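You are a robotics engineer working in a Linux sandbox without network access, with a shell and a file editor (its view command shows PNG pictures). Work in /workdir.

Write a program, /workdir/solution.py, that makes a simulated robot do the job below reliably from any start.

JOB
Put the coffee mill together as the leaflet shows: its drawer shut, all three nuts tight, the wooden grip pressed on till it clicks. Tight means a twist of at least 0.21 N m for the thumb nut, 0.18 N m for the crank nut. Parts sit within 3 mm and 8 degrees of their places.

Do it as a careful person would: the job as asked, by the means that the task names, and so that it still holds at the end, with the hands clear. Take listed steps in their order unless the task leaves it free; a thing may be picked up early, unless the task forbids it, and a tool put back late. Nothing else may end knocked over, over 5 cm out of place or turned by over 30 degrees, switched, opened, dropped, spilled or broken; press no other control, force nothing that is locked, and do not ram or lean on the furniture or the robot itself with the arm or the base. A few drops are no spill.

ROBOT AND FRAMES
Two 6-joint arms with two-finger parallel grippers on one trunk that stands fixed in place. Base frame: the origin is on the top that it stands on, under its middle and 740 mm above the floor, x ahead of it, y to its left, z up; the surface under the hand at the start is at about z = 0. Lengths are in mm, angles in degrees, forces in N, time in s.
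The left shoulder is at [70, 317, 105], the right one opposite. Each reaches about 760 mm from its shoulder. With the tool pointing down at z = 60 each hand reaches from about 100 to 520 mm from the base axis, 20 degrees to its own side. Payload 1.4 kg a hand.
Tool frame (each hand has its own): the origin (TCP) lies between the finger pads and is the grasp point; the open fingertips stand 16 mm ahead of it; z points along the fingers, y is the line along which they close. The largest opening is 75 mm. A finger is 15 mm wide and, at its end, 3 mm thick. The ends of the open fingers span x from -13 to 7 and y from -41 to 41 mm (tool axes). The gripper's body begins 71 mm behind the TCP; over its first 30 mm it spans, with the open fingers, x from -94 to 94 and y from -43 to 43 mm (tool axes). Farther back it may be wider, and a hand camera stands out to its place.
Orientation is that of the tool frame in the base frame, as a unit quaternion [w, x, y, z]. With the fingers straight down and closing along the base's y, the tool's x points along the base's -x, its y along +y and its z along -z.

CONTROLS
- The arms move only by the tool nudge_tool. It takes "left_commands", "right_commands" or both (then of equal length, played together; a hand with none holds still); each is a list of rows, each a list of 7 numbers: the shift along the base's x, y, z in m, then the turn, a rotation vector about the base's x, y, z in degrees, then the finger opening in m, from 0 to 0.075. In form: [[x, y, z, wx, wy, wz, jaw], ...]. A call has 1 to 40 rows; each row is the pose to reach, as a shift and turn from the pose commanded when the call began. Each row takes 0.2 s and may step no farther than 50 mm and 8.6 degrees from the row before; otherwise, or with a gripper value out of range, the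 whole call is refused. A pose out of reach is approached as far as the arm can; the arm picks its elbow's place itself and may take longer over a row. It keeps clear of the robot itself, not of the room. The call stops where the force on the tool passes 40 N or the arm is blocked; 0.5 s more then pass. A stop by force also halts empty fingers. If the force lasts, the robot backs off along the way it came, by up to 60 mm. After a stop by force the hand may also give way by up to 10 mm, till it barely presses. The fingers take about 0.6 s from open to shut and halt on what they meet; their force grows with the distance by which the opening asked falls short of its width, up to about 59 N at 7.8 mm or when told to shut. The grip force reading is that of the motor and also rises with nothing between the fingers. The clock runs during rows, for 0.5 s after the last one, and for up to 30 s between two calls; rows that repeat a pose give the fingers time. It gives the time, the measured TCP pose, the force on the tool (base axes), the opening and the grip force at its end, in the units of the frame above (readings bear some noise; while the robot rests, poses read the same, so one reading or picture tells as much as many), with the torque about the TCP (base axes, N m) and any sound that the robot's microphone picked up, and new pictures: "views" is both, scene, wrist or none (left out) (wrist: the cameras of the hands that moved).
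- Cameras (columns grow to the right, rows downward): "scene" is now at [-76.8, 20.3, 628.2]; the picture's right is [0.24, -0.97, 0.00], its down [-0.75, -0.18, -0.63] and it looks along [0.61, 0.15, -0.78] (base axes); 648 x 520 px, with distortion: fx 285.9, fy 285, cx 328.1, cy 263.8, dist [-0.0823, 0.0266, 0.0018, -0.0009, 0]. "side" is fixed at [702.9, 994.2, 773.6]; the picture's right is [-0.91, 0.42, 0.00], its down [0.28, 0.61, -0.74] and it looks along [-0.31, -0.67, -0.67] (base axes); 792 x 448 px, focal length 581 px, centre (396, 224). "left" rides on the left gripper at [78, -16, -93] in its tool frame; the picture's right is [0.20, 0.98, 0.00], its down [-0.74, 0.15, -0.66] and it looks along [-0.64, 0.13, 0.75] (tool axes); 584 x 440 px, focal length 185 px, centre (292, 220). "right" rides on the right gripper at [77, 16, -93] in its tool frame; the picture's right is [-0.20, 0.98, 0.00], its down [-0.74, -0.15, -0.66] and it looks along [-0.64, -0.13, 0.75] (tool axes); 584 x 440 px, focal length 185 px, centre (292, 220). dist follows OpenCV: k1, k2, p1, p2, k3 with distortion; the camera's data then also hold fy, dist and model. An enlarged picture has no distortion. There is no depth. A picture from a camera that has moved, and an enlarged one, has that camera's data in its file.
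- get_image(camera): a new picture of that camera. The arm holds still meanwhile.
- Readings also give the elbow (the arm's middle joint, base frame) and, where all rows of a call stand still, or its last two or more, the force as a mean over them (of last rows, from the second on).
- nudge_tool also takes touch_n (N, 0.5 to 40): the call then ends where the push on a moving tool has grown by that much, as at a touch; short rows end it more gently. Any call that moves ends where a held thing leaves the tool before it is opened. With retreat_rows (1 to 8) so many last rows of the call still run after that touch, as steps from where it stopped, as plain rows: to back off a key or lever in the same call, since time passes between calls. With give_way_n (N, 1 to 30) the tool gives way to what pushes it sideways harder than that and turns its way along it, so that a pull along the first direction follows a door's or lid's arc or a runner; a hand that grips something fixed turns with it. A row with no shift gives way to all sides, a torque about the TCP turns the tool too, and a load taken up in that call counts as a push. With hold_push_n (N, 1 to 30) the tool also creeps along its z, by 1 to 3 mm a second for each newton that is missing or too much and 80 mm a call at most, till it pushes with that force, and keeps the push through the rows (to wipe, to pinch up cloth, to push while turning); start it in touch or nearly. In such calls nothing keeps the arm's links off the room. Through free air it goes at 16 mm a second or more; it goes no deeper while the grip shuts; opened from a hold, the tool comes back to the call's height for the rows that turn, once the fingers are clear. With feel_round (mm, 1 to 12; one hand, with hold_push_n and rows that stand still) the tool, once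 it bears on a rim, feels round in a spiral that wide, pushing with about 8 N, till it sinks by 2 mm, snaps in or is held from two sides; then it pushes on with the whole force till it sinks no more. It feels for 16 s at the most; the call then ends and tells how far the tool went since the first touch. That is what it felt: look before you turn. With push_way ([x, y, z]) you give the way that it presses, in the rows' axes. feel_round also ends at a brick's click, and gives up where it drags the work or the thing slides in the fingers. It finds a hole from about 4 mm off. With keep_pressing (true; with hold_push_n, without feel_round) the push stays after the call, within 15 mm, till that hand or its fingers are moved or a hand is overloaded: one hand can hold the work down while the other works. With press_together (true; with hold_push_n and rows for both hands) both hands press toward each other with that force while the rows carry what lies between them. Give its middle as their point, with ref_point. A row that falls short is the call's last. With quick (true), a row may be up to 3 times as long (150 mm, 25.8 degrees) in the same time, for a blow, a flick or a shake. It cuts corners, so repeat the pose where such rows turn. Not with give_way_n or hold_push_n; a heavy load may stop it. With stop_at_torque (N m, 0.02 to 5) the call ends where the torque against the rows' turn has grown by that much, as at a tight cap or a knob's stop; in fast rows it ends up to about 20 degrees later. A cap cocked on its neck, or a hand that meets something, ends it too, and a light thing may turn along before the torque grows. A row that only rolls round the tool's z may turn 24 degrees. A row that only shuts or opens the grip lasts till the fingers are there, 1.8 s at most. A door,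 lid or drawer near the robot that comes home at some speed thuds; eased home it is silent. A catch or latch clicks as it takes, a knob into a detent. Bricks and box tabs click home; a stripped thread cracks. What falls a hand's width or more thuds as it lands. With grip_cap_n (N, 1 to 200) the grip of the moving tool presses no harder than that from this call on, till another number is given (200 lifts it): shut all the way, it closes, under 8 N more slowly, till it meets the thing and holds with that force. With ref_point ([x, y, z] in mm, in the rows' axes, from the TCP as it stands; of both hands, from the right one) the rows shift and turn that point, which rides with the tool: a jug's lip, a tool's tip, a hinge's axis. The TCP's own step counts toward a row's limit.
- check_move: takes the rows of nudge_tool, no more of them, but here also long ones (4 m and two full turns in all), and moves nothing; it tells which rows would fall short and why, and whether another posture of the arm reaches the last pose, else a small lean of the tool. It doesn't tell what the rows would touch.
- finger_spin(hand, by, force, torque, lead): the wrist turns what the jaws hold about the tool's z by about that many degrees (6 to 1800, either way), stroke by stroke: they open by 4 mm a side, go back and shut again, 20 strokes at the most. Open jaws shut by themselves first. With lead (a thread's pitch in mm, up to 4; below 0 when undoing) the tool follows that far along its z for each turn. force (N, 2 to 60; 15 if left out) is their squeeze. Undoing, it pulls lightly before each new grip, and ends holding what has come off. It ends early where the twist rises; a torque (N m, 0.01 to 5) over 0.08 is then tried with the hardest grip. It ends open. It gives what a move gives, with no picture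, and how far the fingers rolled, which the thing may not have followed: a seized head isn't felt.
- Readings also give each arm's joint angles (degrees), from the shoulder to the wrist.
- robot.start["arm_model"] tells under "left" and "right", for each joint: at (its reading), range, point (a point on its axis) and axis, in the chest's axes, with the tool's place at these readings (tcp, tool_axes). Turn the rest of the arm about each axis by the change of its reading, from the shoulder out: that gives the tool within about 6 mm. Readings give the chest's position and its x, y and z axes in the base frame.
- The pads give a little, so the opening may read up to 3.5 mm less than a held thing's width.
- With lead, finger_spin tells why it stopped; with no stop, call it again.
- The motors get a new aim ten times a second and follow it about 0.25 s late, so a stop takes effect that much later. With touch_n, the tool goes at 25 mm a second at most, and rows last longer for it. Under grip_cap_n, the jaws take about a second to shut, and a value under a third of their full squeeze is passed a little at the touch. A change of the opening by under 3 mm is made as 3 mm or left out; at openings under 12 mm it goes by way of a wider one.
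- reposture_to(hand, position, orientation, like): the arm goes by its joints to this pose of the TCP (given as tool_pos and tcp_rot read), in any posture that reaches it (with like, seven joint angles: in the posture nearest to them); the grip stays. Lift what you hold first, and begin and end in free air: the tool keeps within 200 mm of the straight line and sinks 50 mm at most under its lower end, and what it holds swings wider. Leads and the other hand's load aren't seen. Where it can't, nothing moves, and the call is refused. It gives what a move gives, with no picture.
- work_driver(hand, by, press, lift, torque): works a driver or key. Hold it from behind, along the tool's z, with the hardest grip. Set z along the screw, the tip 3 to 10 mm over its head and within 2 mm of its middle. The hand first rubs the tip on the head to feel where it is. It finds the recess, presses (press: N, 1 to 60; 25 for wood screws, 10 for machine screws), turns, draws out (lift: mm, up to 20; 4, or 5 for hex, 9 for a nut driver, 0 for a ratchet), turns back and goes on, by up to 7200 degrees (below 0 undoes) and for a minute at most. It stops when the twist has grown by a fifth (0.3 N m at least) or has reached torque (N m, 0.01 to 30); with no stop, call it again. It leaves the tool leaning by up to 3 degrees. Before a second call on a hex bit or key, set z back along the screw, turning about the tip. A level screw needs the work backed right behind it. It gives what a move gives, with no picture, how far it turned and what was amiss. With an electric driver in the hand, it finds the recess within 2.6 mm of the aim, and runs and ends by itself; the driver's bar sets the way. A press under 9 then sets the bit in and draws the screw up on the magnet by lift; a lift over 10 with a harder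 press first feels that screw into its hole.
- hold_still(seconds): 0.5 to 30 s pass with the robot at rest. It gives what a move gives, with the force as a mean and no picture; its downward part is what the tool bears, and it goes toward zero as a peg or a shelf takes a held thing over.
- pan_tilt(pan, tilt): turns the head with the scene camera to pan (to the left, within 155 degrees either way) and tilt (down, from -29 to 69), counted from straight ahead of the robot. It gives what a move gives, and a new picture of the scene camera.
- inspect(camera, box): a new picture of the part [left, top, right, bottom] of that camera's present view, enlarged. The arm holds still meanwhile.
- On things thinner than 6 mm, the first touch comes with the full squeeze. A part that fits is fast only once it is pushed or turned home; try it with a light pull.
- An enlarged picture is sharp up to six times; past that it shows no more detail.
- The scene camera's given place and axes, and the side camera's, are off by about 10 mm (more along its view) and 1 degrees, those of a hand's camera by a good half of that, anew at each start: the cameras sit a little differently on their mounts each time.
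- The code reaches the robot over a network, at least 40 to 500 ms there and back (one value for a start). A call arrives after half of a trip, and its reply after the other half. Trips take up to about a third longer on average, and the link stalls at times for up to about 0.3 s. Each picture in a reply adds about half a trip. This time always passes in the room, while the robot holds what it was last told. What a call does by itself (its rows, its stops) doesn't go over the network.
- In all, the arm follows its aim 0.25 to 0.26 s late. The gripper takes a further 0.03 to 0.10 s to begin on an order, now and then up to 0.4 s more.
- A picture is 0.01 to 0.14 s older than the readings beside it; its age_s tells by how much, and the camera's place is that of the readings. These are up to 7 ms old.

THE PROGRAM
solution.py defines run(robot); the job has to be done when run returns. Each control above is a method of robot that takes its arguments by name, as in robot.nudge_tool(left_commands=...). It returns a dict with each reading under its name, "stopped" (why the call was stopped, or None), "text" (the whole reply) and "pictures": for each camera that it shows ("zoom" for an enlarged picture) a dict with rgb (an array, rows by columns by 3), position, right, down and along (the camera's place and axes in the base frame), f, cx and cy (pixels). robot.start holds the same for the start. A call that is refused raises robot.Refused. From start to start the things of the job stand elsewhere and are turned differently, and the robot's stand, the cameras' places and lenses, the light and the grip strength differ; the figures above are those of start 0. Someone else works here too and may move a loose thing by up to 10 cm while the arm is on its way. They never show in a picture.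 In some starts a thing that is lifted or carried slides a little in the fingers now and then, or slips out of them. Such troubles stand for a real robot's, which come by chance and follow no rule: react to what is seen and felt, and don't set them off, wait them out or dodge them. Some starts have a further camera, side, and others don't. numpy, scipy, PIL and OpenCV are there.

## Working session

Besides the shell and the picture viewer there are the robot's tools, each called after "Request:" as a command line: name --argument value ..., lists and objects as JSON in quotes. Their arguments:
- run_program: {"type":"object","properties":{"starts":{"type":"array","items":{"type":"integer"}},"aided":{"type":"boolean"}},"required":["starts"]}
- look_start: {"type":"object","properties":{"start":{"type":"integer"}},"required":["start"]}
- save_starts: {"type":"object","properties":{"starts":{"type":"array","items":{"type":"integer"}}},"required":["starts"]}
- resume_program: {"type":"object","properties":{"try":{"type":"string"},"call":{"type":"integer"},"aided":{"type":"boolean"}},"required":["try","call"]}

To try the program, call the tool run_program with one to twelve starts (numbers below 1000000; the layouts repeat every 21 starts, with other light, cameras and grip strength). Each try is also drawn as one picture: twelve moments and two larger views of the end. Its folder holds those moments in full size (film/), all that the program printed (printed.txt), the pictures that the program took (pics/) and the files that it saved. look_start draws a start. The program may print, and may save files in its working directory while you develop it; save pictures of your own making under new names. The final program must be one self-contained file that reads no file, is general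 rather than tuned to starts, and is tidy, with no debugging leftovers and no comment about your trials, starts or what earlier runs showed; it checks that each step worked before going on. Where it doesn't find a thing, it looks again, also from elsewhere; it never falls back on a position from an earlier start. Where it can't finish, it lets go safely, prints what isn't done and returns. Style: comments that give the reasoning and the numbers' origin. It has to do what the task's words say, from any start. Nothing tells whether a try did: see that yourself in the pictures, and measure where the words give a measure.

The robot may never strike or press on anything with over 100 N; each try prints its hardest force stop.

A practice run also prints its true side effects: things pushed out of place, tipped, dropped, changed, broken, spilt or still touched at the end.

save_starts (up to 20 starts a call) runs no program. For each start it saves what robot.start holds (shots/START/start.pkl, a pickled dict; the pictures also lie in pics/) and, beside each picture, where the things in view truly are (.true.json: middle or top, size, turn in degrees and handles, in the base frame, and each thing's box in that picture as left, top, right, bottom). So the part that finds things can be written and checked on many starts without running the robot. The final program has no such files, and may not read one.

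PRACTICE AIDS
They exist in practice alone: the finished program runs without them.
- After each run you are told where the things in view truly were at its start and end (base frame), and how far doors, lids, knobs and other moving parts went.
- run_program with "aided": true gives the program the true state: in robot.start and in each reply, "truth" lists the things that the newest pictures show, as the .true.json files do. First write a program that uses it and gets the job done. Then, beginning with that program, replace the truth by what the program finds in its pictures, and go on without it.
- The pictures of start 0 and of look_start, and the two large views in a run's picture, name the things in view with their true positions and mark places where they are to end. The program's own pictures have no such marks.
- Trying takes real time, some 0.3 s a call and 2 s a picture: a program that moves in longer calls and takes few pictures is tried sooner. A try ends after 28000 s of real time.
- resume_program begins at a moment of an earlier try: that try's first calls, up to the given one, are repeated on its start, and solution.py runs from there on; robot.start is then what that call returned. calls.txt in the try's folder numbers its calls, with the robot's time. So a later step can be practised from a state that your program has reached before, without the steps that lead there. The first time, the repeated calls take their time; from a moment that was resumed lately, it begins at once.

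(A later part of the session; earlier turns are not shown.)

View /workdir/tmp/a.png

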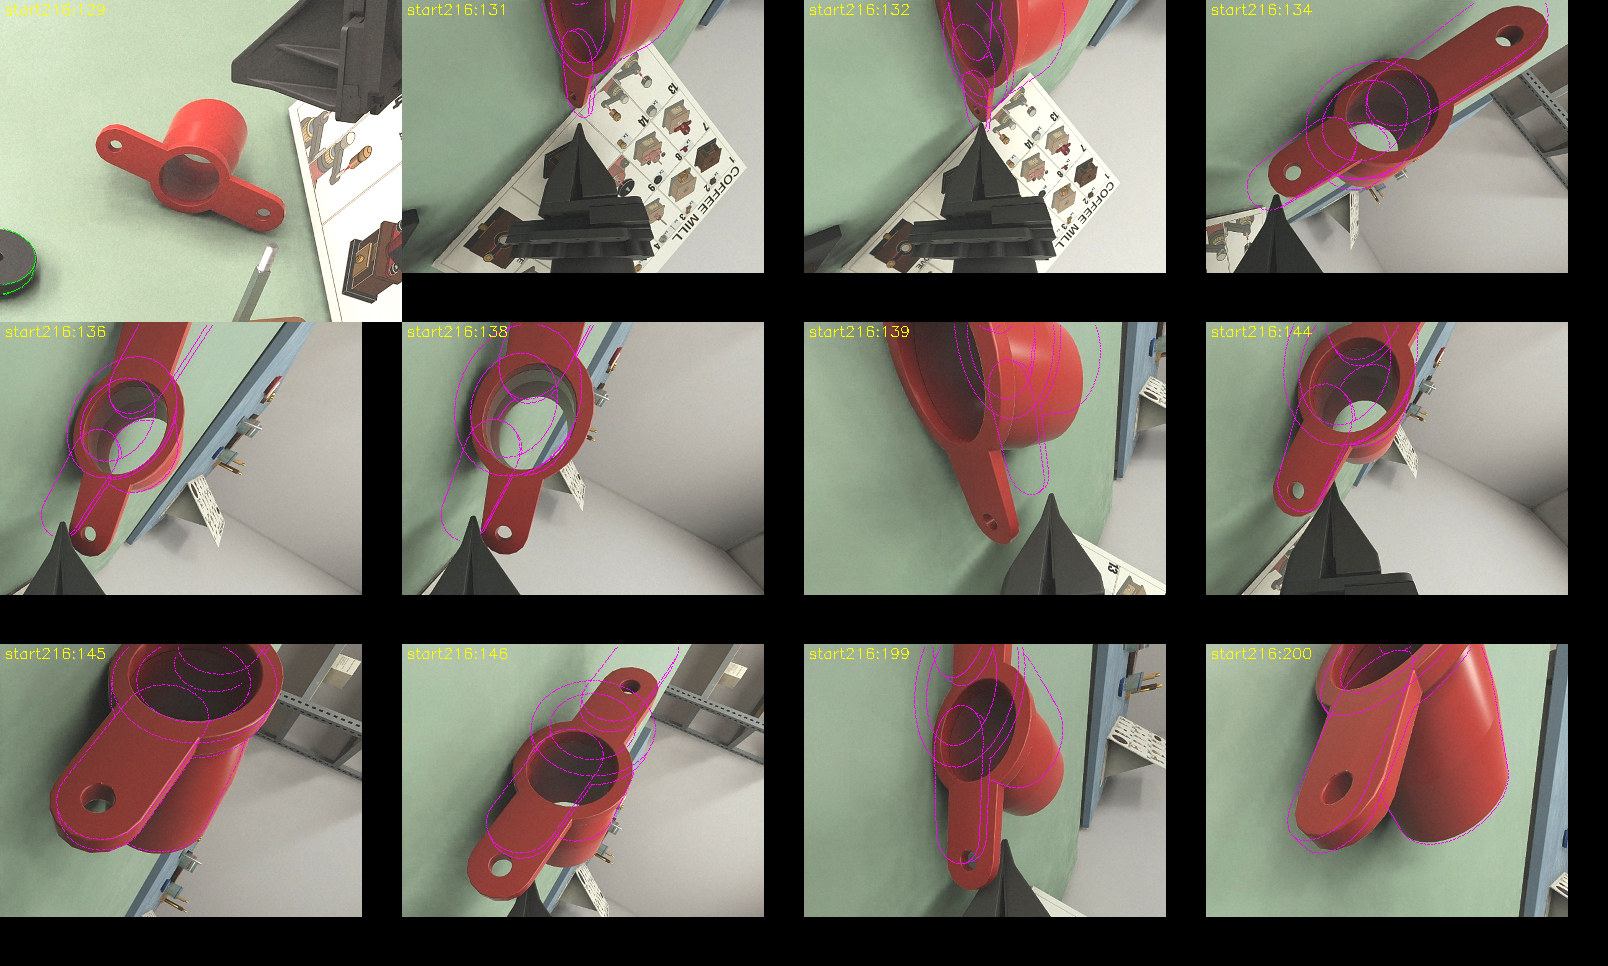

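```bash
cd /workdir; sed -n 1,59p src/j_grasps.py; sed -n 96,169p src/j_grasps.py; cat tmp/rv.py; sed -n 1,60p src/c_parts.py; grep -n "^HOPPER" -A4 src/c_parts.py; grep -n "def hopper_mesh" -A14 src/c_parts.py
```

```text
# --------------------------------------------------------------------------------------
# How each part can be gripped, and how it goes on.
# --------------------------------------------------------------------------------------

class Grasp:
    """The tool's pose in a part's frame, the width between the pads, and how much it is disliked."""

    def __init__(self, width, tool, cost=0.0, opening=None):
        self.width, self.tool, self.cost = width, tool, cost
        self.opening = min(75.0, width + 16) if opening is None else opening
        self.put = None             # for a part that has fallen over: the pose in which it is set down again


def pinch(width, low, depth, lean, facing=0.0, point=(0, 0), cost=0.0):
    """The fingertips go down to `low`; the pads bear on `depth` mm above that, over `point`."""
    R = tool_rot(facing, lean)
    # The pad's middle line runs 19 degrees off the tool's z, and the tip is 11 mm wide.
    beyond = min(depth / 2 * math.tan(math.radians(lean - 19)), 10)
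    tip = vec(*point, low + 5.5 * abs(math.sin(math.radians(lean)))) + beyond * along(facing)
    return Grasp(width, pose(tip - R @ FINGER_TIP, R), cost + max(-lean, 0) / 10 + max(lean - 45, 0) / 10)


def pinch_at(width, point, lean, facing=0.0, inset=7.0):
    """A point is taken in the middle of the pads, `inset` mm from their tips."""
    R = tool_rot(facing, lean)
    return Grasp(width, pose(point - R @ (-2, 0, FINGER_TIP[2] - inset), R))


def in_stance(stance, grasp, cost=0.0):
    """A grasp that was given for a part as it rests on the table, in the part's own frame."""
    lift = max(1.5 - apply(grasp.tool, TIP_CORNERS)[:, 2].min(), 0)
    return Grasp(grasp.width, inv(stance) @ shifted(grasp.tool, lift * Z), grasp.cost + cost, min(75, grasp.width + 14))


def clears_table(T, grasp):
    """Whether the open hand is clear of the table when it has this grasp on a part at T."""
    balls = hand_balls(grasp.opening, vec(78, 0, -93))
    heights = apply(T @ grasp.tool, balls[:, :3])[:, 2] - balls[:, 3]
    return heights[:2 * len(FINGER_BALLS)].min() > -0.5 and heights[2 * len(FINGER_BALLS):].min() > 2


def clear_of(kind, grasps, play=2):
    """The grasps in which nothing but the pads touches the part."""
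    blocks = placed_blocks(kind.blocks, np.eye(4))

    def clear(grasp, gap):
        balls = hand_balls(gap, vec(78, 0, -93))
        return gaps_to(blocks, np.c_[apply(grasp.tool, balls[:, :3]), balls[:, 3]]).min() > 0.3

    return [grasp for grasp in grasps if clear(grasp, grasp.width + play) and clear(grasp, grasp.opening)]


# Above the spindle the arm needs a lean of 35 or more. Past 48 the camera meets the table,
# unless the fingertips stay higher. Much lean also reaches farthest; leaning back reaches nearest.
LEANS = (-33, -20, 0, 15, 28, 35, 41, 47)
ROUND = range(0, 360, 15)
GRASPS = {kind: [pinch(*numbers, lean) for lean in LEANS] for kind, numbers in (
CASE_GRASPS = [pinch(41.2, 82.5, 6, lean, facing, (0, y)) for lean in (-15, 0, 15, 30, 42, 52) for facing in (0, 180) for y in (-39.2, 39.2)]
# In the crank's frame: holding its pin, turning it by the grip, and squeezing the grip on against its underside.
PIN_GRASPS = [pinch_at(8, (CRANK_THROW, 0, 23), lean, facing) for lean in (50, 70, 90) for facing in ROUND]
KNOB_GRASPS = [pinch_at(27, (CRANK_THROW, 0, 34), lean, facing) for lean in (50, 70, 90) for facing in ROUND]
SQUEEZES = [Grasp(48, pose((CRANK_THROW, 0, 26), tool_rot(facing, 90) @ rz(roll)) @ pose((3, 0, -3)), opening=75) for facing in ROUND for roll in (-90, 90)]
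# Holes by which a thing out of reach can be drawn along: their middles and radii. A nut's hole doesn't catch a fingertip.
HOOKS = {kind: [((0, 0, kind.height), 4.8)] for kind in (WASHER, CONE, COVER, GRIND_RING, LOCK_RING)}
HOOKS.update({BURR: [((0, 0, BURR.height), 13.9)], CRANK: [((0, 0, 13.6), 4)], HOPPER: [((x, 0, 5.2), 4.9) for x in (-STUD_OUT, STUD_OUT)],
              DRAWER: [((0, y, 35.4), 20) for y in (24, 48, 72)]})


def askew_grasps(kind):
    """A last resort for putting a part elsewhere: each grasp, turned a little about its pads in every
    way. The lower finger is lifted off the table, and the higher one must still bear on the part."""
    stance, grasps = kind.stances[0], []
    for grasp, tilt, lean, turn in itertools.product(GRASPS[kind] + SHIFTS.get(kind, []), (0, -6, 6, -12, 12), (0, -6, 6), (0, 7)):
        T = stance @ grasp.tool
        T = turned(T, tilt * np.cross(T[:3, 1], Z) + lean * T[:3, 1] + turn * Z, apply(T, FINGER_TIP))
        lowest, slope = apply(T, TIP_CORNERS * (1, 0, 1))[:, 2].min(), abs(T[2, 1])
        lift = max(1.2 + slope * (grasp.width / 2 + 8) - lowest, 0)
        if lowest + lift + slope * grasp.width / 2 < apply(stance, kind.mesh.points)[:, 2].max() - 3:
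            grasps.append(Grasp(grasp.width, inv(stance) @ shifted(T, lift * Z), grasp.cost + (abs(tilt) + abs(lean)) / 6, grasp.width + 10))
    return clear_of(kind, grasps) if len(kind.blocks) > 1 else grasps


def set_down(kind, grasp):
    """The pose in which a part is put on the table from this grasp. It is tipped out of its usual stance no
    farther than the hand needs, and only where it falls back into that stance or stays in another one."""
    usual, options = kind.stances[0], []
    if grasp.put is not None:
        return grasp.put
    for sign in () if clears_table(usual, grasp) else (1, -1):
        poses = [kind.resting(usual[:3, :3] @ rot(sign * tip * grasp.tool[:3, 1])) for tip in range(0, 195, 3)]
        # Let go, it tips the way in which its middle sinks; 9 degrees are kept to spare.
        rising = np.diff([apply(T, kind.middle)[2] for T in poses]) > 0
        for k, T in enumerate(poses):
            falls_back, off = rising[1:k + 3].all(), kind.tips(T).min()
            if (falls_back or off < 8) and clears_table(T, grasp):
                options.append((3 * k + 2 * off * (not falls_back), T))
    return min(options, key=lambda option: option[0])[1] if options else usual


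def landing(kind, T):
    """Where a part comes to rest that is set down at T."""
    return set_like(kind, T, kind.stances[kind.stance(T) if kind.tips(T).min() < 8 else 0])


@functools.cache
def righting_grasps(kind, number):
    """The grasps on a part in an unusual stance. The hand can lean through some 85 degrees, so it takes
    the part leaning one way and sets it down leaning the other; one that is upside down needs two goes.
    Where it has rolled against something, it can only be taken by its ends and put elsewhere."""
    stance, (waist, width) = kind.stances[number], WAISTS[kind][(number - 1) % len(WAISTS[kind])]
    grasps = [in_stance(stance, pinch_at(width, apply(stance, waist), lean, facing, inset), 7 - inset)
              for lean in (-38, -33, -26, -15, 0, 20, 33, 41, 47, 53, 60) for facing in (0, 180) for inset in (4, 7)]
    grasps = [grasp for grasp in (clear_of(kind, grasps) if len(kind.blocks) > 1 else grasps) if clears_table(stance, grasp)]
    for grasp in grasps:
        grasp.put = set_down(kind, grasp)
    if on_its_side(stance):
        point, length = (apply(stance, (32, 0, 5)), 10) if kind is CRANK else (apply(stance, kind.middle), kind.height)
        for lean, facing in itertools.product(LEANS, (90, 270)):
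            grasps.append(in_stance(stance, pinch_at(length, point + kind.radius / 8 * Z * (kind is not CRANK), lean, facing), 5))
            grasps[-1].put = stance
    for grasp in grasps:
        grasp.cost += kind.tips(grasp.put)[0] / 4
    return grasps


def likes(kind, T=None):
    """The turns that leave a part as it was. On its side it can at most be turned end for end."""
    if T is None or not on_its_side(T):
        return [pose(R=rz(turn)) for turn in range(0, 360, kind.period or 15)]
    ends_alike = kind in (WASHER, SLEEVE, GRIND_RING, LOCK_RING, BURR)
    return [np.eye(4)] + [turned(np.eye(4), 180 * T[2, :3], kind.middle)] * ends_alike
from tmp.fake import *
def bench(f):
    """a Mill around a saved view"""
    v=dev.loadview(g,f); d=v.d; b=Mill.__new__(Mill); b.robot=None; b.refuted=[]; b.spindle_drawn=True; b.shunned=[]; b.table=None; b.bearings=Bearings(d['mounts']); b.bearings.x=d['x'].copy(); b.bearings.P=d['P'].astype(float)
    b.arms={s:Arm(s,b) for s in SIDES}
    for s,a in b.arms.items(): a.q=d['q'][s]; a.gap=d['gap'][s]
    K={k.name:k for k in g.values() if isinstance(k,Kind)}; b.things=[Thing(K[n],T,b) for n,T in d['things']]
    run=os.path.dirname(f); b.table_tints={}
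    for n in ('scene','left','right'):
        class W: rgb=cv2.imread(f'{run}/pics/000_{n}.png')[...,::-1]
        b.table_tints[n]=table_tint(W)
    b.blank_arms(v); b.look=lambda *a,**k:v; b.given=lambda n:v.given
    return b,v


# --------------------------------------------------------------------------------------
# The mill's parts. Sizes were measured by fitting these meshes to enlarged pictures.
# A part's frame lies at the bottom of its bore, z up. For keeping clear of it, a part is a
# few upright blocks: (x, y, half length, half width, rounding, bottom, top).
# --------------------------------------------------------------------------------------

CASE_TOP, HEX_FLOOR, STUD_OUT, STUD_TOP = 89.0, 81.0, 60.0, 109.0
SPINDLE_FOOT, SPINDLE_LENGTH, SQUARE_TOP = 65.0, 141.0, 128.0
SPINDLE_IN_BLOCK, CRANK_THROW = 10.0, 70.0


def post(radius, low, high, x=0.0, y=0.0):
    return x, y, 0, 0, radius, low, high


def slab(x0, x1, y0, y1, low, high, rounding=0.0):
    return (x0 + x1) / 2, (y0 + y1) / 2, (x1 - x0) / 2 - rounding, (y1 - y0) / 2 - rounding, rounding, low, high


def ring(radius, height, paint):
    """Its edges are chamfered, so they show 0.65 mm inside its true height."""
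    return lathe([(radius, 0.65), (radius, height - 0.65), (4.8, height - 0.65), (4.8, 0.65)], paint)


def stadium(x0, x1, radius):
    return np.array([vec(x, 0) + radius * along(a + turn)[:2] for x, turn in ((x1, 0), (x0, 180))
                     for a in np.linspace(-90, 90, 13)])


def case_mesh():
    plate = rounded(156, 120, 6)
    recess = polygon(37.1, 6, 6)[[0, 1, 1, 1, 1, 2, 2, 2, 2, 3, 3, 4, 4, 4, 4, 5, 5, 5, 5, 0]] + plate * 1e-5
    stud = lathe([(3.9, CASE_TOP), (3.9, STUD_TOP - 1), (2.9, STUD_TOP)], "steel", False, 24)
    return join([cuboid(-75.5, 75.5, -79.7, 63.7, 0, 14, "plinth"),
                 cuboid(-65.8, -30.3, -54.9, 54.9, 14, 54, "walnut"), cuboid(30.3, 65.8, -54.9, 54.9, 14, 54, "walnut"),
                 cuboid(-30.3, 30.3, 45, 54.9, 14, 54, "walnut"),
                 cuboid(-65.8, 65.8, -54.9, 54.9, 54, 79, "walnut"), cuboid(-25, 25, -55.4, -54.9, 64.8, 75.3, "label"),
                 loft([level(plate, 81.2), level(plate, CASE_TOP), level(recess, CASE_TOP), level(recess, 79)], "walnut", True),
                 lathe([(7.9, 81), (7.9, 81.2), (4.25, 81.2), (4.25, 81)], "steel"),
                 stud.at(flat(STUD_OUT, 0)), stud.at(flat(-STUD_OUT, 0))])


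def drawer_mesh():
    outer = np.array([(-27.5, 0), (27.5, 0), (27.5, 96), (-27.5, 96)])
    inner = np.array([(-24.1, 3.8), (24.1, 3.8), (24.1, 92.6), (-24.1, 92.6)])
    knob = lathe([(7.45, 0), (9.55, 19.5), (6, 22.5)], "brass", False, 24)
    return join([loft([level(outer, 0), level(outer, 35.4), level(inner, 35.4), level(inner, 4.9)], "beech"),
                 cuboid(-35, 35, -7.5, 0, 0, 43.6, "beech"), knob.at(pose((0, -7.5, 23.8), rx(90)))])


def hopper_mesh():
    cup = lathe([(28.9, 0), (28.9, 5.2), (25.1, 5.2), (28.1, 22), (29, 58.3), (25.5, 58.3), (23.5, 20), (20, 0)], "red")
    lug = prism(stadium(20, STUD_OUT, 14.9), 0, 5.2, "red") + lathe([(4.9, 5.2), (4.9, 5.21)], "red", False).at(flat(STUD_OUT, 0))
    return join([cup, lug, lug.at(flat(0, 0, 180))])


def crank_mesh():
    hub = circle(11.9, 32)
124:HOPPER = Kind("hopper", hopper_mesh(), [post(29, 0, 58.5), slab(-75, 75, -15, 15, 0, 5.2, 15)], 180, stances=(UPRIGHT, ON_SIDE, (180, 90)))
125-THUMB_NUT = Kind("thumb nut", lathe([(8, 0), (8, 4.8), (14.4, 4.8), (14.4, 13.8), (4.4, 13.8), (4.4, 0)], ["brass"] + ["black"] * 4 + ["brass"]),
126-                 margin=50, stances=(UPRIGHT, ON_EDGE, UPSIDE_DOWN))
127-COVER = Kind("hopper cover", lathe([(23.7, 0), (23.7, 7), (29, 7), (29, 16), (4.8, 16), (4.8, 0)], "black"), stances=(UPRIGHT, ON_EDGE, UPSIDE_DOWN))
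128-GRIND_RING = Kind("grind ring", ring(18.5, 12, "brass"), stances=(UPRIGHT, ON_EDGE))
53:def hopper_mesh():
54-    cup = lathe([(28.9, 0), (28.9, 5.2), (25.1, 5.2), (28.1, 22), (29, 58.3), (25.5, 58.3), (23.5, 20), (20, 0)], "red")
55-    lug = prism(stadium(20, STUD_OUT, 14.9), 0, 5.2, "red") + lathe([(4.9, 5.2), (4.9, 5.21)], "red", False).at(flat(STUD_OUT, 0))
56-    return join([cup, lug, lug.at(flat(0, 0, 180))])
57-
58-
59-def crank_mesh():
60-    hub = circle(11.9, 32)
61-    hole = polygon(7.2, 4, 32, 45)[np.arange(32) - 4]
62-    pin = lathe([(10.9, 0), (10.9, 10), (4, 10), (4, 28)], ["iron", "iron", "steel"], False)
63-    return join([loft([level(hub, 0), level(hub, 13.6), level(hole, 13.6), level(hole, 0)], "iron", True),
64-                 cuboid(9.6, CRANK_THROW - 8.4, -7, 7, 0, 10, "iron"), pin.at(flat(CRANK_THROW, 0))])
65-
66-
67-def spindle_mesh():
```

```bash
cd /workdir; ./lg 056_start208 "STEP 13" | cut -c1-200 | head -90
```

```text
STEP 13 put the hopper cover on #643 1096s cpu 54 real 1836
 > rake #645 1096s cpu 55 hopper cover way(right lean 58 w0 score -12 extra blk [])
 sight_loose v162 #648 hopper cover right => fit(0.54 n503 s2.5 [ 0.5 2.1 -2.5 -0.4 0.4 -3.8]) 
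 sight_loose v163 #657 hopper cover right => fit(0.59 n505 s1.7 [ 5.4 2.5 -0.9 -0.3 0.3 0.7]) 
 > rake #657 1121s cpu 57 hopper cover way(right lean 54 w0 score -10 extra blk [])
 sight_loose v164 #659 hopper cover right => fit(0.53 n287 s2.5 [ 4.5 1.1 -2.9 -0.3 0.4 -5.1]) 
 sight_loose v165 #667 hopper cover right => fit(0.58 n504 s2.0 [ 2.4 2.6 -0.9 -0.4 0.3 13. ]) 
 > rake #667 1137s cpu 59 hopper cover way(right lean 51 w0 score -8 extra blk [])
 sight_loose v166 #669 hopper cover right => fit(0.52 n285 s2.5 [ 3.2 1.7 -2.1 -0.4 0.4 -3. ]) 
 sight_loose v167 #675 hopper cover right => fit(0.59 n505 s2.0 [ 5.7 2.6 -1.2 -0.4 0.3 2.7]) 
 > take_thing #675 1150s cpu 60 hopper cover way(right lean 50 w58 score 7 extra blk [])
 sight_loose v168 #677 hopper cover right => fit(0.58 n292 s2.5 [ 7.3 2.2 -0.9 0.2 -0.4 0.1]) 
 !! #678 1157s nudge_tool stopped in row 4 (right hand): the arm was blocked (forearm on something outside); the commanded pose is now the measured one ["right joints all
 TROUBLE #678 1157s stopped in row 4 (right hand): the arm was blocked (forearm on something outside); the commanded pose is now the measured one ['fit', 'put_on', 'fetch
 > rake #683 1159s cpu 63 hopper cover way(right lean 51 w0 score -8 extra blk [])
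 sight_loose v172 #686 hopper cover right => fit(0.49 n279 s2.6 [-3.8 1.7 -2.8 -0.1 0.2 3.5]) 
 sight_loose v173 #692 hopper cover right => fit(0.59 n289 s2.0 [ 3.4 0.5 -1.1 -0.4 0.3 -6.5]) 
 > take_thing #692 1177s cpu 64 hopper cover way(right lean 47 w58 score 12 extra blk [])
 sight_loose v174 #694 hopper cover right => fit(0.57 n294 s4.6 [15.4 5.2 9.7 0.6 -1.5 5.9]) 
 TROUBLE #694 1181s a pose is out of reach ['fit', 'put_on', 'fetch', 'w', 'take_thing', 'come_in', 'line', 'command_for']
 > rake #699 1184s cpu 66 hopper cover way(right lean 50 w0 score -7 extra blk [])
 sight_loose v178 #702 hopper cover right => fit(0.52 n484 s3.7 [-10.5 -1.1 -2. 0.1 0.1 0.2]) 
 sight_loose v179 #711 hopper cover right => fit(0.59 n504 s2.3 [ 5.3 1.6 -1.1 -0.4 0.4 -7.6]) 
 > take_thing #711 1205s cpu 67 hopper cover way(right lean 47 w58 score 10 extra blk [])
 sight_loose v180 #713 hopper cover right => fit(0.62 n507 s2.9 [ 5.6 -0.1 -2.3 0.2 -0.2 -2.7]) 
 !! #715 1214s nudge_tool stopped in row 1 (right hand): the arm was blocked (forearm on something outside); the commanded pose is now the measured one ["right joints all
 TROUBLE #715 1214s stopped in row 1 (right hand): the arm was blocked (forearm on something outside); the commanded pose is now the measured one ['fit', 'put_on', 'fetch
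 > take_thing #720 1216s cpu 68 hopper cover way(right lean 47 w58 score 7 extra blk [])
 sight_loose v184 #722 hopper cover right => fit(0.59 n291 s2.3 [ 2.3 4. -0.3 0.1 -0.4 -1.6]) 
 TROUBLE #725 1224s the fingers meet something ['fit', 'put_on', 'fetch', 'w', 'take_thing', 'come_in']
 > take_thing #730 1226s cpu 69 hopper cover way(right lean 50 w58 score 4 extra blk [])
 sight_loose v188 #732 hopper cover right => fit(0.58 n510 s2.7 [ 1.8 -2.3 -0.1 0.5 -0.4 -0.8]) 
 !! #733 1234s nudge_tool stopped in row 6 (right hand): the arm was blocked (forearm on something outside); the commanded pose is now the measured one ["right joints all
 TROUBLE #733 1234s stopped in row 6 (right hand): the arm was blocked (forearm on something outside); the commanded pose is now the measured one ['fit', 'put_on', 'fetch
 > take_thing #738 1236s cpu 70 hopper cover way(right lean 50 w58 score -1 extra blk [])
 !! #741 1240s nudge_tool None ['right hand out of reach, approached as far as the arm can: row 1 (row 1: joint 3 at its end (1 is at the shoulder); short by 17.0 mm and 
 TROUBLE #741 1240s the arm couldn't follow ['fit', 'put_on', 'fetch', 'w', 'take_thing', 'approach', 'travel', 'follow', 'glide', 'play']
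 > take_thing #747 1242s cpu 70 hopper cover way(right lean 50 w58 score 7 extra blk [])
 !! #749 1247s nudge_tool None ['right hand out of reach, approached as far as the arm can: row 6 (row 6: joint 3 at its end (1 is at the shoulder); short by 4.0 mm and 7
 sight_loose v196 #750 hopper cover right => fit(0.60 n293 s2.8 [13.5 7. 0.8 -0. -0.3 5.9]) 
 TROUBLE #750 1247s a pose is out of reach ['fit', 'put_on', 'fetch', 'w', 'take_thing', 'come_in', 'line', 'command_for']
 > take_thing #756 1250s cpu 71 hopper cover way(right lean 47 w58 score 2 extra blk [])
 sight_loose v201 #759 hopper cover right => fit(0.62 n292 s3.1 [14. 5.5 1.4 0.1 -0.5 -0.4]) 
 TROUBLE #759 1254s a pose is out of reach ['fit', 'put_on', 'fetch', 'w', 'take_thing', 'come_in', 'line', 'command_for']
 > take_thing #765 1257s cpu 72 hopper cover way(right lean 50 w58 score 3 extra blk [])
 !! #766 1260s nudge_tool None ['right hand out of reach, approached as far as the arm can: row 4 (row 4: joint 3 at its end (1 is at the shoulder); short by 4.0 mm and 6
 TROUBLE #767 1262s a move was refused: row 1 steps farther than a row can; nothing moved ['fit', 'put_on', 'fetch', 'w', 'take_thing', 'approach', 'travel', 'follow', 'g
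 > take_thing #772 1264s cpu 72 hopper cover way(right lean 50 w58 score 1 extra blk [])
 !! #774 1268s nudge_tool None ['right hand out of reach, approached as far as the arm can: row 5 (row 5: joint 3 at its end (1 is at the shoulder); short by 4.0 mm and 5
 sight_loose v209 #775 hopper cover right => None 
 > forget #775 1268s cpu 73 hopper cover
 TROUBLE #775 1268s the hopper cover isn't where it was ['fit', 'put_on', 'fetch', 'w', 'take_thing', 'approach']
FAILED #775 1268s the hopper cover isn't where it was
 !! #782 1275s nudge_tool None ['right hand out of reach, approached as far as the arm can: row 3 (row 3: joint 3 at its end (1 is at the shoulder); short by 40.0 mm and 
FINISHED #782 1275s rss 221 cpu 74 real 2121
```

```bash
cd /workdir; grep -E '^#(64[5-9]|65[0-7]|67[5-9]|68[0-6]|69[2-9]|71[1-9]|72[0-5]|73[0-4]|73[89]|74[0-1]|76[5-7]) ' runs/056_start208/replies.txt | sed -e 's/"right joints allow[^"]*"//' -e 's/"left joints allow[^"]*"//' | grep -v inspect | cut -c1-330;  cat src/g_rig.py
```

```text
#646 1101.5 [1844] nudge_tool [15] [] ('left', [256.2, 268.8, 271.5], [0.6, -0.1, 1.8], 38.9, 0.1, [8.6, -37.8, 0.0, 103.3, 68.5, 89.0, -1.8])
#647 1107.8 [1848] nudge_tool [27] [] ('right', [695.7, 9.4, 77.5], [-11.4, -6.0, 0.4], 0.0, 39.0, [29.6, 59.7, 0.0, 53.6, 3.8, 90.7, -76.8])
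#649 1110.6 [1853] nudge_tool [7] [] ('right', [710.8, 23.3, 57.3], [-8.0, -5.2, 0.5], 0.0, 38.7, [30.0, 68.1, 0.0, 42.4, 6.2, 90.8, -76.7])
#650 1111.7 [1856] nudge_tool [2] [] ('right', [707.7, 20.8, 48.2], [8.4, 5.0, -0.1], 0.0, 38.4, [30.0, 67.8, 0.0, 44.1, 5.8, 91.3, -76.7])
#651 1112.8 [1859] nudge_tool [2] [] ('right', [706.8, 19.0, 52.3], [7.7, 3.5, -0.8], 0.0, 38.4, [29.9, 66.4, 0.0, 46.7, 3.8, 91.2, -76.9])
#652 1114.0 [1860] nudge_tool [2] [] ('right', [708.0, 21.0, 57.5], [-5.2, -4.2, 0.6], 0.0, 38.7, [30.0, 66.4, 0.0, 46.1, 3.8, 91.2, -76.9])
#653 1115.7 [1863] nudge_tool [5] [] ('right', [708.0, 20.7, 48.0], [-6.6, -3.4, 1.5], 0.0, 38.3, [30.0, 67.1, 0.0, 46.6, 2.8, 91.2, -76.9])
#654 1117.0 [1868] nudge_tool [3] [] ('right', [708.3, 21.7, 47.6], [4.6, 1.2, 0.9], 0.0, 38.7, [30.1, 67.2, 0.0, 47.0, 1.9, 91.2, -76.9])
#655 1119.5 [1872] nudge_tool [9] [] ('right', [677.1, 7.2, 48.0], [10.0, 5.1, -1.3], 0.0, 38.6, [30.4, 56.7, 0.0, 68.0, -9.2, 91.5, -76.8])
#656 1121.3 [1874] nudge_tool [5] [] ('right', [668.1, 1.7, 72.3], [5.2, 3.6, -0.3], 0.0, 38.7, [30.4, 52.0, 0.0, 70.3, -6.0, 91.5, -76.8])
#676 1154.8 [1918] nudge_tool [15] [] ('right', [667.9, -9.2, 81.5], [-1.0, -0.3, -1.4], 73.6, 0.0, [23.8, 61.6, 0.0, 36.6, 26.9, 81.7, -3.8])
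#678 1156.9 [1923] nudge_tool [7] [, 'the right forearm leant on something, up to 27 N', 'stops so far: 1', 'stopped in row 4 (right hand): the arm was blocked (forearm on something outside); the commanded pose is now the measured one'] ('right', [673.9, -5.4, 76.9], [9.3, 5.4, 0.3], 73.6, 0.0, [23.9, 64.8, 0.0, 31.6, 28.3, 81.8
#679 1157.9 [1925] nudge_tool [1] [, 'the right forearm leant on something, up to 4 N', 'stops so far: 1'] ('left', [255.6, 268.4, 271.1], [0.1, 1.1, -1.8], 38.9, 0.0, [8.7, -37.9, 0.0, 103.3, 68.5, 89.0, -1.8])
#680 1158.8 [1928] nudge_tool [1] [, 'stops so far: 1'] ('right', [675.7, -4.9, 82.2], [6.0, 2.2, 1.5], 73.6, 0.1, [23.8, 64.9, 0.0, 30.7, 28.3, 81.8, -3.8])
#684 1163.1 [1944] nudge_tool [3] [, 'the right forearm leant on something, up to 8 N', 'stops so far: 1'] ('right', [687.8, 11.4, 111.1], [5.6, 1.9, 0.4], 73.6, 0.0, [24.5, 63.1, 0.0, 33.4, 20.1, 78.7, -13.8])
#685 1166.4 [1947] nudge_tool [13] [, 'stops so far: 1'] ('right', [679.6, 2.9, 75.8], [2.8, 1.4, 0.8], 0.0, 37.9, [29.8, 58.4, 0.0, 50.9, 14.9, 90.9, -76.2])
#693 1181.4 [1964] nudge_tool [16] [, 'stops so far: 1'] ('right', [658.2, -6.2, 72.8], [-0.7, -0.3, -3.3], 74.4, 0.1, [27.1, 65.0, 0.0, 29.2, 35.0, 95.8, 8.4])
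#695 1183.0 [1966] nudge_tool [1] [, 'stops so far: 1'] ('left', [255.7, 268.4, 271.3], [0.6, 0.3, 0.0], 38.9, 0.1, [8.7, -37.9, 0.0, 103.3, 68.5, 89.0, -1.8])
#696 1184.0 [1967] nudge_tool [1] [, 'stops so far: 1'] ('right', [659.3, -5.7, 75.9], [-1.1, -0.1, -2.0], 74.4, 0.0, [27.1, 65.0, 0.0, 28.8, 35.0, 95.8, 8.4])
#712 1210.1 [2004] nudge_tool [17] [, 'stops so far: 1'] ('right', [654.2, -17.2, 85.9], [-9.7, -3.6, -0.7], 74.4, 0.0, [23.9, 57.7, 0.0, 41.5, 28.3, 82.5, -4.3])
#714 1213.0 [2010] nudge_tool [8] [, 'the right forearm leant on something, up to 39 N', 'hardest press of base, trunk or arm so far: 39 N', 'stops so far: 1'] ('right', [672.3, -7.8, 62.3], [-25.4, -10.9, 10.8], 74.4, 0.0, [23.9, 65.4, 0.0, 32.8, 28.0, 82.5, -3.4])
#715 1213.8 [2012] nudge_tool [4] [, 'the right forearm leant on something, up to 41 N', 'hardest press of base, trunk or arm so far: 41 N', 'stops so far: 2', 'stopped in row 1 (right hand): the arm was blocked (forearm on something outside); the commanded pose is now the measured one'] ('right', [673.6, -6.6, 69.6], [0.5, 0.0,
#716 1214.7 [2015] nudge_tool [1] [, 'the right forearm leant on something, up to 14 N', 'hardest press of base, trunk or arm so far: 41 N', 'stops so far: 2'] ('left', [255.8, 268.5, 271.2], [0.2, 0.2, -1.2], 38.9, 0.1, [8.7, -37.8, 0.0, 103.3, 68.5, 89.0, -1.8])
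#717 1215.6 [2018] nudge_tool [1] [, 'the right forearm leant on something, up to 12 N', 'hardest press of base, trunk or arm so far: 41 N', 'stops so far: 2'] ('right', [673.6, -6.6, 69.7], [-0.7, 0.1, 3.3], 74.4, 0.0, [24.0, 65.0, 0.0, 32.5, 27.8, 82.6, -3.4])
#721 1219.2 [2029] nudge_tool [6] [, 'the right forearm leant on something, up to 11 N', 'hardest press of base, trunk or arm so far: 41 N', 'stops so far: 2'] ('right', [657.4, -9.7, 72.5], [6.9, 2.7, 0.4], 74.4, 0.0, [26.6, 62.8, 0.0, 33.7, 32.6, 94.8, 8.2])
#723 1221.8 [2034] nudge_tool [6] [, 'hardest press of base, trunk or arm so far: 41 N', 'stops so far: 2'] ('right', [672.2, -1.7, 44.1], [-9.2, -5.3, -0.9], 74.4, 0.1, [26.8, 69.8, 0.0, 27.0, 31.1, 95.5, 8.8])
#724 1223.0 [2037] nudge_tool [2] [, 'hardest press of base, trunk or arm so far: 41 N', 'stops so far: 2'] ('right', [668.2, -4.4, 39.9], [5.7, 3.1, 1.1], 74.4, 0.0, [26.7, 69.1, 0.0, 28.8, 31.3, 95.4, 8.8])
#725 1224.5 [2039] nudge_tool [4] [, 'hardest press of base, trunk or arm so far: 41 N', 'stops so far: 2'] ('right', [664.2, -6.2, 60.6], [-3.0, -1.8, -1.3], 74.4, 0.0, [26.7, 66.3, 0.0, 29.8, 32.6, 95.4, 8.7])
#731 1230.3 [2046] nudge_tool [8] [, 'hardest press of base, trunk or arm so far: 41 N', 'stops so far: 2'] ('right', [662.9, -18.6, 81.3], [8.7, 3.5, 0.8], 74.4, 0.1, [20.7, 62.7, 0.0, 34.0, 31.0, 68.4, -15.7])
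#733 1233.9 [2055] nudge_tool [7] [, 'the right forearm leant on something, up to 125 N', 'hardest press of base, trunk or arm so far: 125 N', 'stops so far: 3', 'stopped in row 6 (right hand): the arm was blocked (forearm on something outside); the commanded pose is now the measured one'] ('right', [632.2, -34.8, 37.8], [-2.8, 
#734 1234.8 [2056] nudge_tool [1] [, 'hardest press of base, trunk or arm so far: 125 N', 'stops so far: 3'] ('left', [255.9, 268.5, 271.3], [0.4, 0.3, -1.0], 38.9, 0.0, [8.7, -37.8, 0.0, 103.3, 68.5, 89.0, -1.8])
#739 1238.3 [2064] nudge_tool [2] [, 'hardest press of base, trunk or arm so far: 125 N', 'stops so far: 3'] ('right', [639.0, -31.4, 58.3], [-9.8, -3.7, -8.3], 74.4, 0.1, [21.4, 78.7, 0.0, 0.7, 58.0, 72.8, -14.0])
#740 1239.3 [2065] reposture_to ['right', 3, 4, 7] ['hardest press of base, trunk or arm so far: 125 N', 'stops so far: 3'] None
#741 1240.2 [2066] nudge_tool [4] ['right hand out of reach, approached as far as the arm can: row 1 (row 1: joint 3 at its end (1 is at the shoulder); short by 17.0 mm and 7.0 degrees)', , 'hardest press of base, trunk or arm so far: 125 N', 'stops so far: 3'] ('right', [643.8, -28.9, 68.0], [5.1, 2.1, 6.1], 74.4, 0.2, [21.6, 7
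#766 1260.1 [2101] nudge_tool [4] ['right hand out of reach, approached as far as the arm can: row 4 (row 4: joint 3 at its end (1 is at the shoulder); short by 4.0 mm and 6.0 degrees)', , 'hardest press of base, trunk or arm so far: 125 N', 'stops so far: 3'] ('right', [662.0, -13.1, 81.1], [8.5, 4.6, 5.9], 74.4, 0.0, [24.3, 77
#767 1261.5 [2102] reposture_to ['right', 3, 4, 7] ['hardest press of base, trunk or arm so far: 125 N', 'stops so far: 3'] None


# --------------------------------------------------------------------------------------
# The robot. Callers give and get true poses; the calibration turns them into readings.
# --------------------------------------------------------------------------------------

class Trouble(Exception):
    """A step didn't work as planned."""


class Barred(Trouble):
    """The controller wouldn't go where a plan leads; nothing has been tried yet."""


class Arm:
    def __init__(self, side, rig):
        self.side, self.rig = side, rig
        self.q = self.read = self.aim = None                   # read joints and pose, commanded pose
        self.gap = self.buckled = None                         # read opening; whether the elbow is bent the wrong way
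        self.jaw = 75.0                                        # commanded opening
        self.held = self.hold = self.grasp = None              # the thing, its pose in the tool frame, how it was taken
        self.barred = []                                       # joint angles at which the controller stopped a travel

    def take(self, reply):
        w, *xyz = reply[self.side + "_tcp_rot"]
        R = Rotation.from_quat([*xyz, w]).as_matrix()
        joints = joints_from_reading(self.side, reply[self.side + "_joint angles"])
        by_joints, self.buckled = forward(self.side, joints), joints[2] < FOREARM_BEND - 3
        # Both readings of the orientation are rounded, so their mean is better than either.
        self.read = pose(reply[self.side + "_tool_pos"], between(pose(R=R), by_joints, 0.5)[:3, :3])
        q = solve_arm(self.side, self.read)
        self.q, self.gap = joints if q is None else q, reply[self.side + "_finger_gap"]
        if self.aim is None:
            self.aim = self.read

    @property
    def T(self):
        return self.rig.bearings.tool(self.side, self.q)

    @property
    def other(self):
        return self.rig.arms[SIDES[self.side == "left"]]

    @property
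    def true_q(self):
        return self.q + self.rig.bearings.bend(self.side, self.q)

    @property
    def aimed(self):
        """The true pose that the present command stands for."""
        q = solve_arm(self.side, self.aim)
        return self.rig.bearings.tool(self.side, self.q if q is None else q)

    def command_for(self, T):
        q = solve_arm(self.side, T)
        q = None if q is None else self.rig.bearings.reading_for(self.side, q)
        if q is None or q[2] < FOREARM_BEND + 7:
            raise Trouble("a pose is out of reach")
        return forward(self.side, q)

    def rows(self, aims, jaws):
        return {self.side + "_commands": [[float(v) for v in (*(A[:3, 3] - self.aim[:3, 3]) / 1000, *rotvec(A @ inv(self.aim)), np.clip(jaw, 0, 75) / 1000)]
                                          for A, jaw in zip(aims, jaws)]}

    def may_reach(self, T, jaw):
        """The straight way there may well be barred while the pose isn't; but not just before it."""
        text = self.rig.robot.check_move(**self.rows([self.command_for(T)], [jaw]))["text"]
        short = re.search(r"would meet[^;]*; short by ([\d.]+)", text)
        return "no clear posture" not in text and not (short and float(short[1]) < 15)

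    def play(self, aims, jaws=None, pressing=False, **options):
        """Send commanded poses as rows, with an opening for each. Only a stop on torque is no trouble."""
        jaws = np.broadcast_to(self.jaw if jaws is None else jaws, len(aims))
        for first in range(0, len(aims), 40):
            part = slice(first, first + 40)
            try:
                reply = self.rig.take(self.rig.robot.nudge_tool(**self.rows(aims[part], jaws[part]), **options))
            except self.rig.robot.Refused as refusal:
                raise Trouble(f"a move was refused: {refusal}") from refusal
            self.aim, self.jaw = aims[part][-1], float(jaws[part][-1])
            distance, angle = apart(self.aim, self.read)
            if reply["stopped"] or distance > 70 or "out of reach" in reply["text"] and (angle > 20 or not pressing and distance > 15):
                self.aim = self.read
                if "stop_at_torque" in options and re.search("torque|twist", reply["stopped"] or ""):
                    break
                raise Trouble(reply["stopped"] or ("the arm would meet the robot" if "would meet" in reply["text"] else "the arm couldn't follow"))
        return reply

    def glide(self, aims, pace=1.0, jaw=None, rest=0):
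        """Run through commanded poses, easing in and out. At pace 1 a row is 40 mm or 7.5 degrees."""
        aims = [self.aim] + list(aims)
        marks = np.cumsum([0] + [max(d / 40, a / 7.5, 1e-6) for d, a in map(apart, aims, aims[1:])]) / pace
        rows = []
        for start, end in itertools.pairwise(np.linspace(0, marks[-1], math.ceil(marks[-1] / 33) + 1)):
            count = math.ceil(end - start + min(2.0, 1.5 * (end - start)))
            speeds = np.minimum(1, np.minimum(np.arange(count) + 1, count - np.arange(count)) / 3)
            for mark in start + (end - start) * np.cumsum(speeds) / speeds.sum():
                k = min(max(np.searchsorted(marks, mark), 1), len(aims) - 1)
                rows.append(between(aims[k - 1], aims[k], (mark - marks[k - 1]) / (marks[k] - marks[k - 1])))
        # Fingers that have just let go may still straddle something, so they narrow only 200 mm on, or at the end.
        rows, jaw = rows + rows[-1:] * rest, self.jaw if jaw is None else jaw
        jaws = [max(jaw, self.jaw) if k < min(6, len(rows) - 1) else jaw for k in range(len(rows))]
        if self.q[2] < FOREARM_BEND + 18:
            # From a straight arm the controller may bend the elbow either way, which shows after some 10 mm.
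            count = next((k for k, q in enumerate(solve_arm(self.side, T) for T in rows) if q is not None and q[2] > FOREARM_BEND + 22), 0)
            if count:
                self.play(rows[:count], jaws[:count])
                rows, jaws = rows[count:], jaws[count:]
        self.unbuckle()
        return self.play(rows, jaws)

    def unbuckle(self):
        if self.buckled:
            *xyz, w = Rotation.from_matrix(self.read[:3, :3]).as_quat()
            self.rig.take(self.rig.robot.reposture_to(hand=self.side, position=self.read[:3, 3].tolist(), orientation=[float(v) for v in (w, *xyz)],
                                                      like=reading_from_joints(self.side, self.q)))
            self.aim = self.read

    def line(self, *poses, speed=100, rest=0):
        """Straight lines through true poses, at up to `speed` mm/s."""
        return self.glide([self.command_for(T) for T in poses], speed / 200, rest=rest)

    def follow(self, path, pace=1.0, jaw=None, rest=0):
        """Along a path of true joint angles. Where the controller won't go on, the arm backs up the way it came."""
        dense = [a + (b - a) * share for a, b in itertools.pairwise(path)
                 for share in np.linspace(0, 1, math.ceil(np.abs(b - a).max() / 4) + 2)[1:]]
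        aims = [forward(self.side, self.rig.bearings.reading_for(self.side, q)) for q in dense]
        try:
            return self.glide(aims, pace, jaw, rest)
        except Trouble as trouble:
            if "meet the robot" in str(trouble):
                k = int(np.argmin([swept(q, self.true_q) for q in dense]))
                self.barred = self.barred[-3:] + dense[k + 1:k + 2]
                if k:
                    self.glide(aims[max(k - 8, 0):k][::-1], pace)
            raise

    def trim(self, share=1.0):
        """Rows are relative, so a load's droop is made good by counting from where the hand is."""
        self.aim = between(self.aim, self.read, share)

    def grip(self, jaw, **options):
        return self.play([self.aim] * 2, jaw, **options)


class Rig:
    def __init__(self, robot):
        self.robot = robot
        self.arms = {side: Arm(side, self) for side in SIDES}
        self.take(robot.start)
        self.lenses = dict(robot.start["pictures"])
        self.bearings = Bearings({side: inv(self.arms[side].read) @ camera_pose(self.lenses[side]) for side in SIDES})

    def take(self, reply):
        for arm in self.arms.values():
            if arm.side + "_tool_pos" in reply:
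                arm.take(reply)
        return reply

    def turn_head(self, pan, tilt):
        reply = self.take(self.robot.pan_tilt(pan=float(pan), tilt=float(np.clip(tilt, -29, 69))))
        self.lenses["scene"] = reply["pictures"]["scene"]

    def given(self, name):
        return camera_pose(self.lenses["scene"]) if name == "scene" else self.arms[name].q.copy()

    def box_around(self, name, points):
        """The box of that camera's picture that holds these points, of the picture's own shape."""
        lens = self.lenses[name]
        size = vec(*lens["rgb"].shape[1::-1])
        if points is None:
            return [0, 0, *size]
        local = apply(inv(self.bearings.camera(name, self.given(name))), points)
        rays = np.clip(local[:, :2] / np.maximum(local[:, 2:], 10), -1.7, 1.7)
        k1, k2 = lens.get("dist", (0, 0))[:2]
        squares = (rays ** 2).sum(1, keepdims=True)
        at = rays * (1 + k1 * squares + k2 * squares ** 2) * lens["f"] + (lens["cx"], lens["cy"])
        low, high = np.clip(at.min(0), 0, size), np.clip(at.max(0), 0, size)
        half = size / 2 * np.clip(((high - low) / size).max(), 1 / 6, 1)      # sharp up to six times
        middle = np.clip((low + high) / 2, half, size - half)
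        return [*(middle - half), *(middle + half)]

    def look(self, name, points=None, around=0.0):
        """A picture, enlarged to show these points with `around` mm to spare."""
        if points is not None:
            points = np.atleast_2d(points)
            points = (points[::len(points) // 200 + 1, None] + around * np.vstack([np.eye(3), -np.eye(3)])).reshape(-1, 3)
        box = [float(v) for v in self.box_around(name, points)]
        picture = self.robot.inspect(camera=name, box=box)["pictures"]["zoom"]
        given = camera_pose(picture) if name == "scene" else self.given(name)
        view = View(picture, self.bearings.camera(name, given))
        view.name, view.given = name, given
        if name != "scene":
            view.hiders = [finger_mesh(self.arms[name].gap).at(inv(self.bearings.mount(name)))]
        return view

    def renew(self, view):
        """Bring a view's camera pose up to date with the calibration."""
        view.camera = self.bearings.camera(view.name, view.given)
        return view
```

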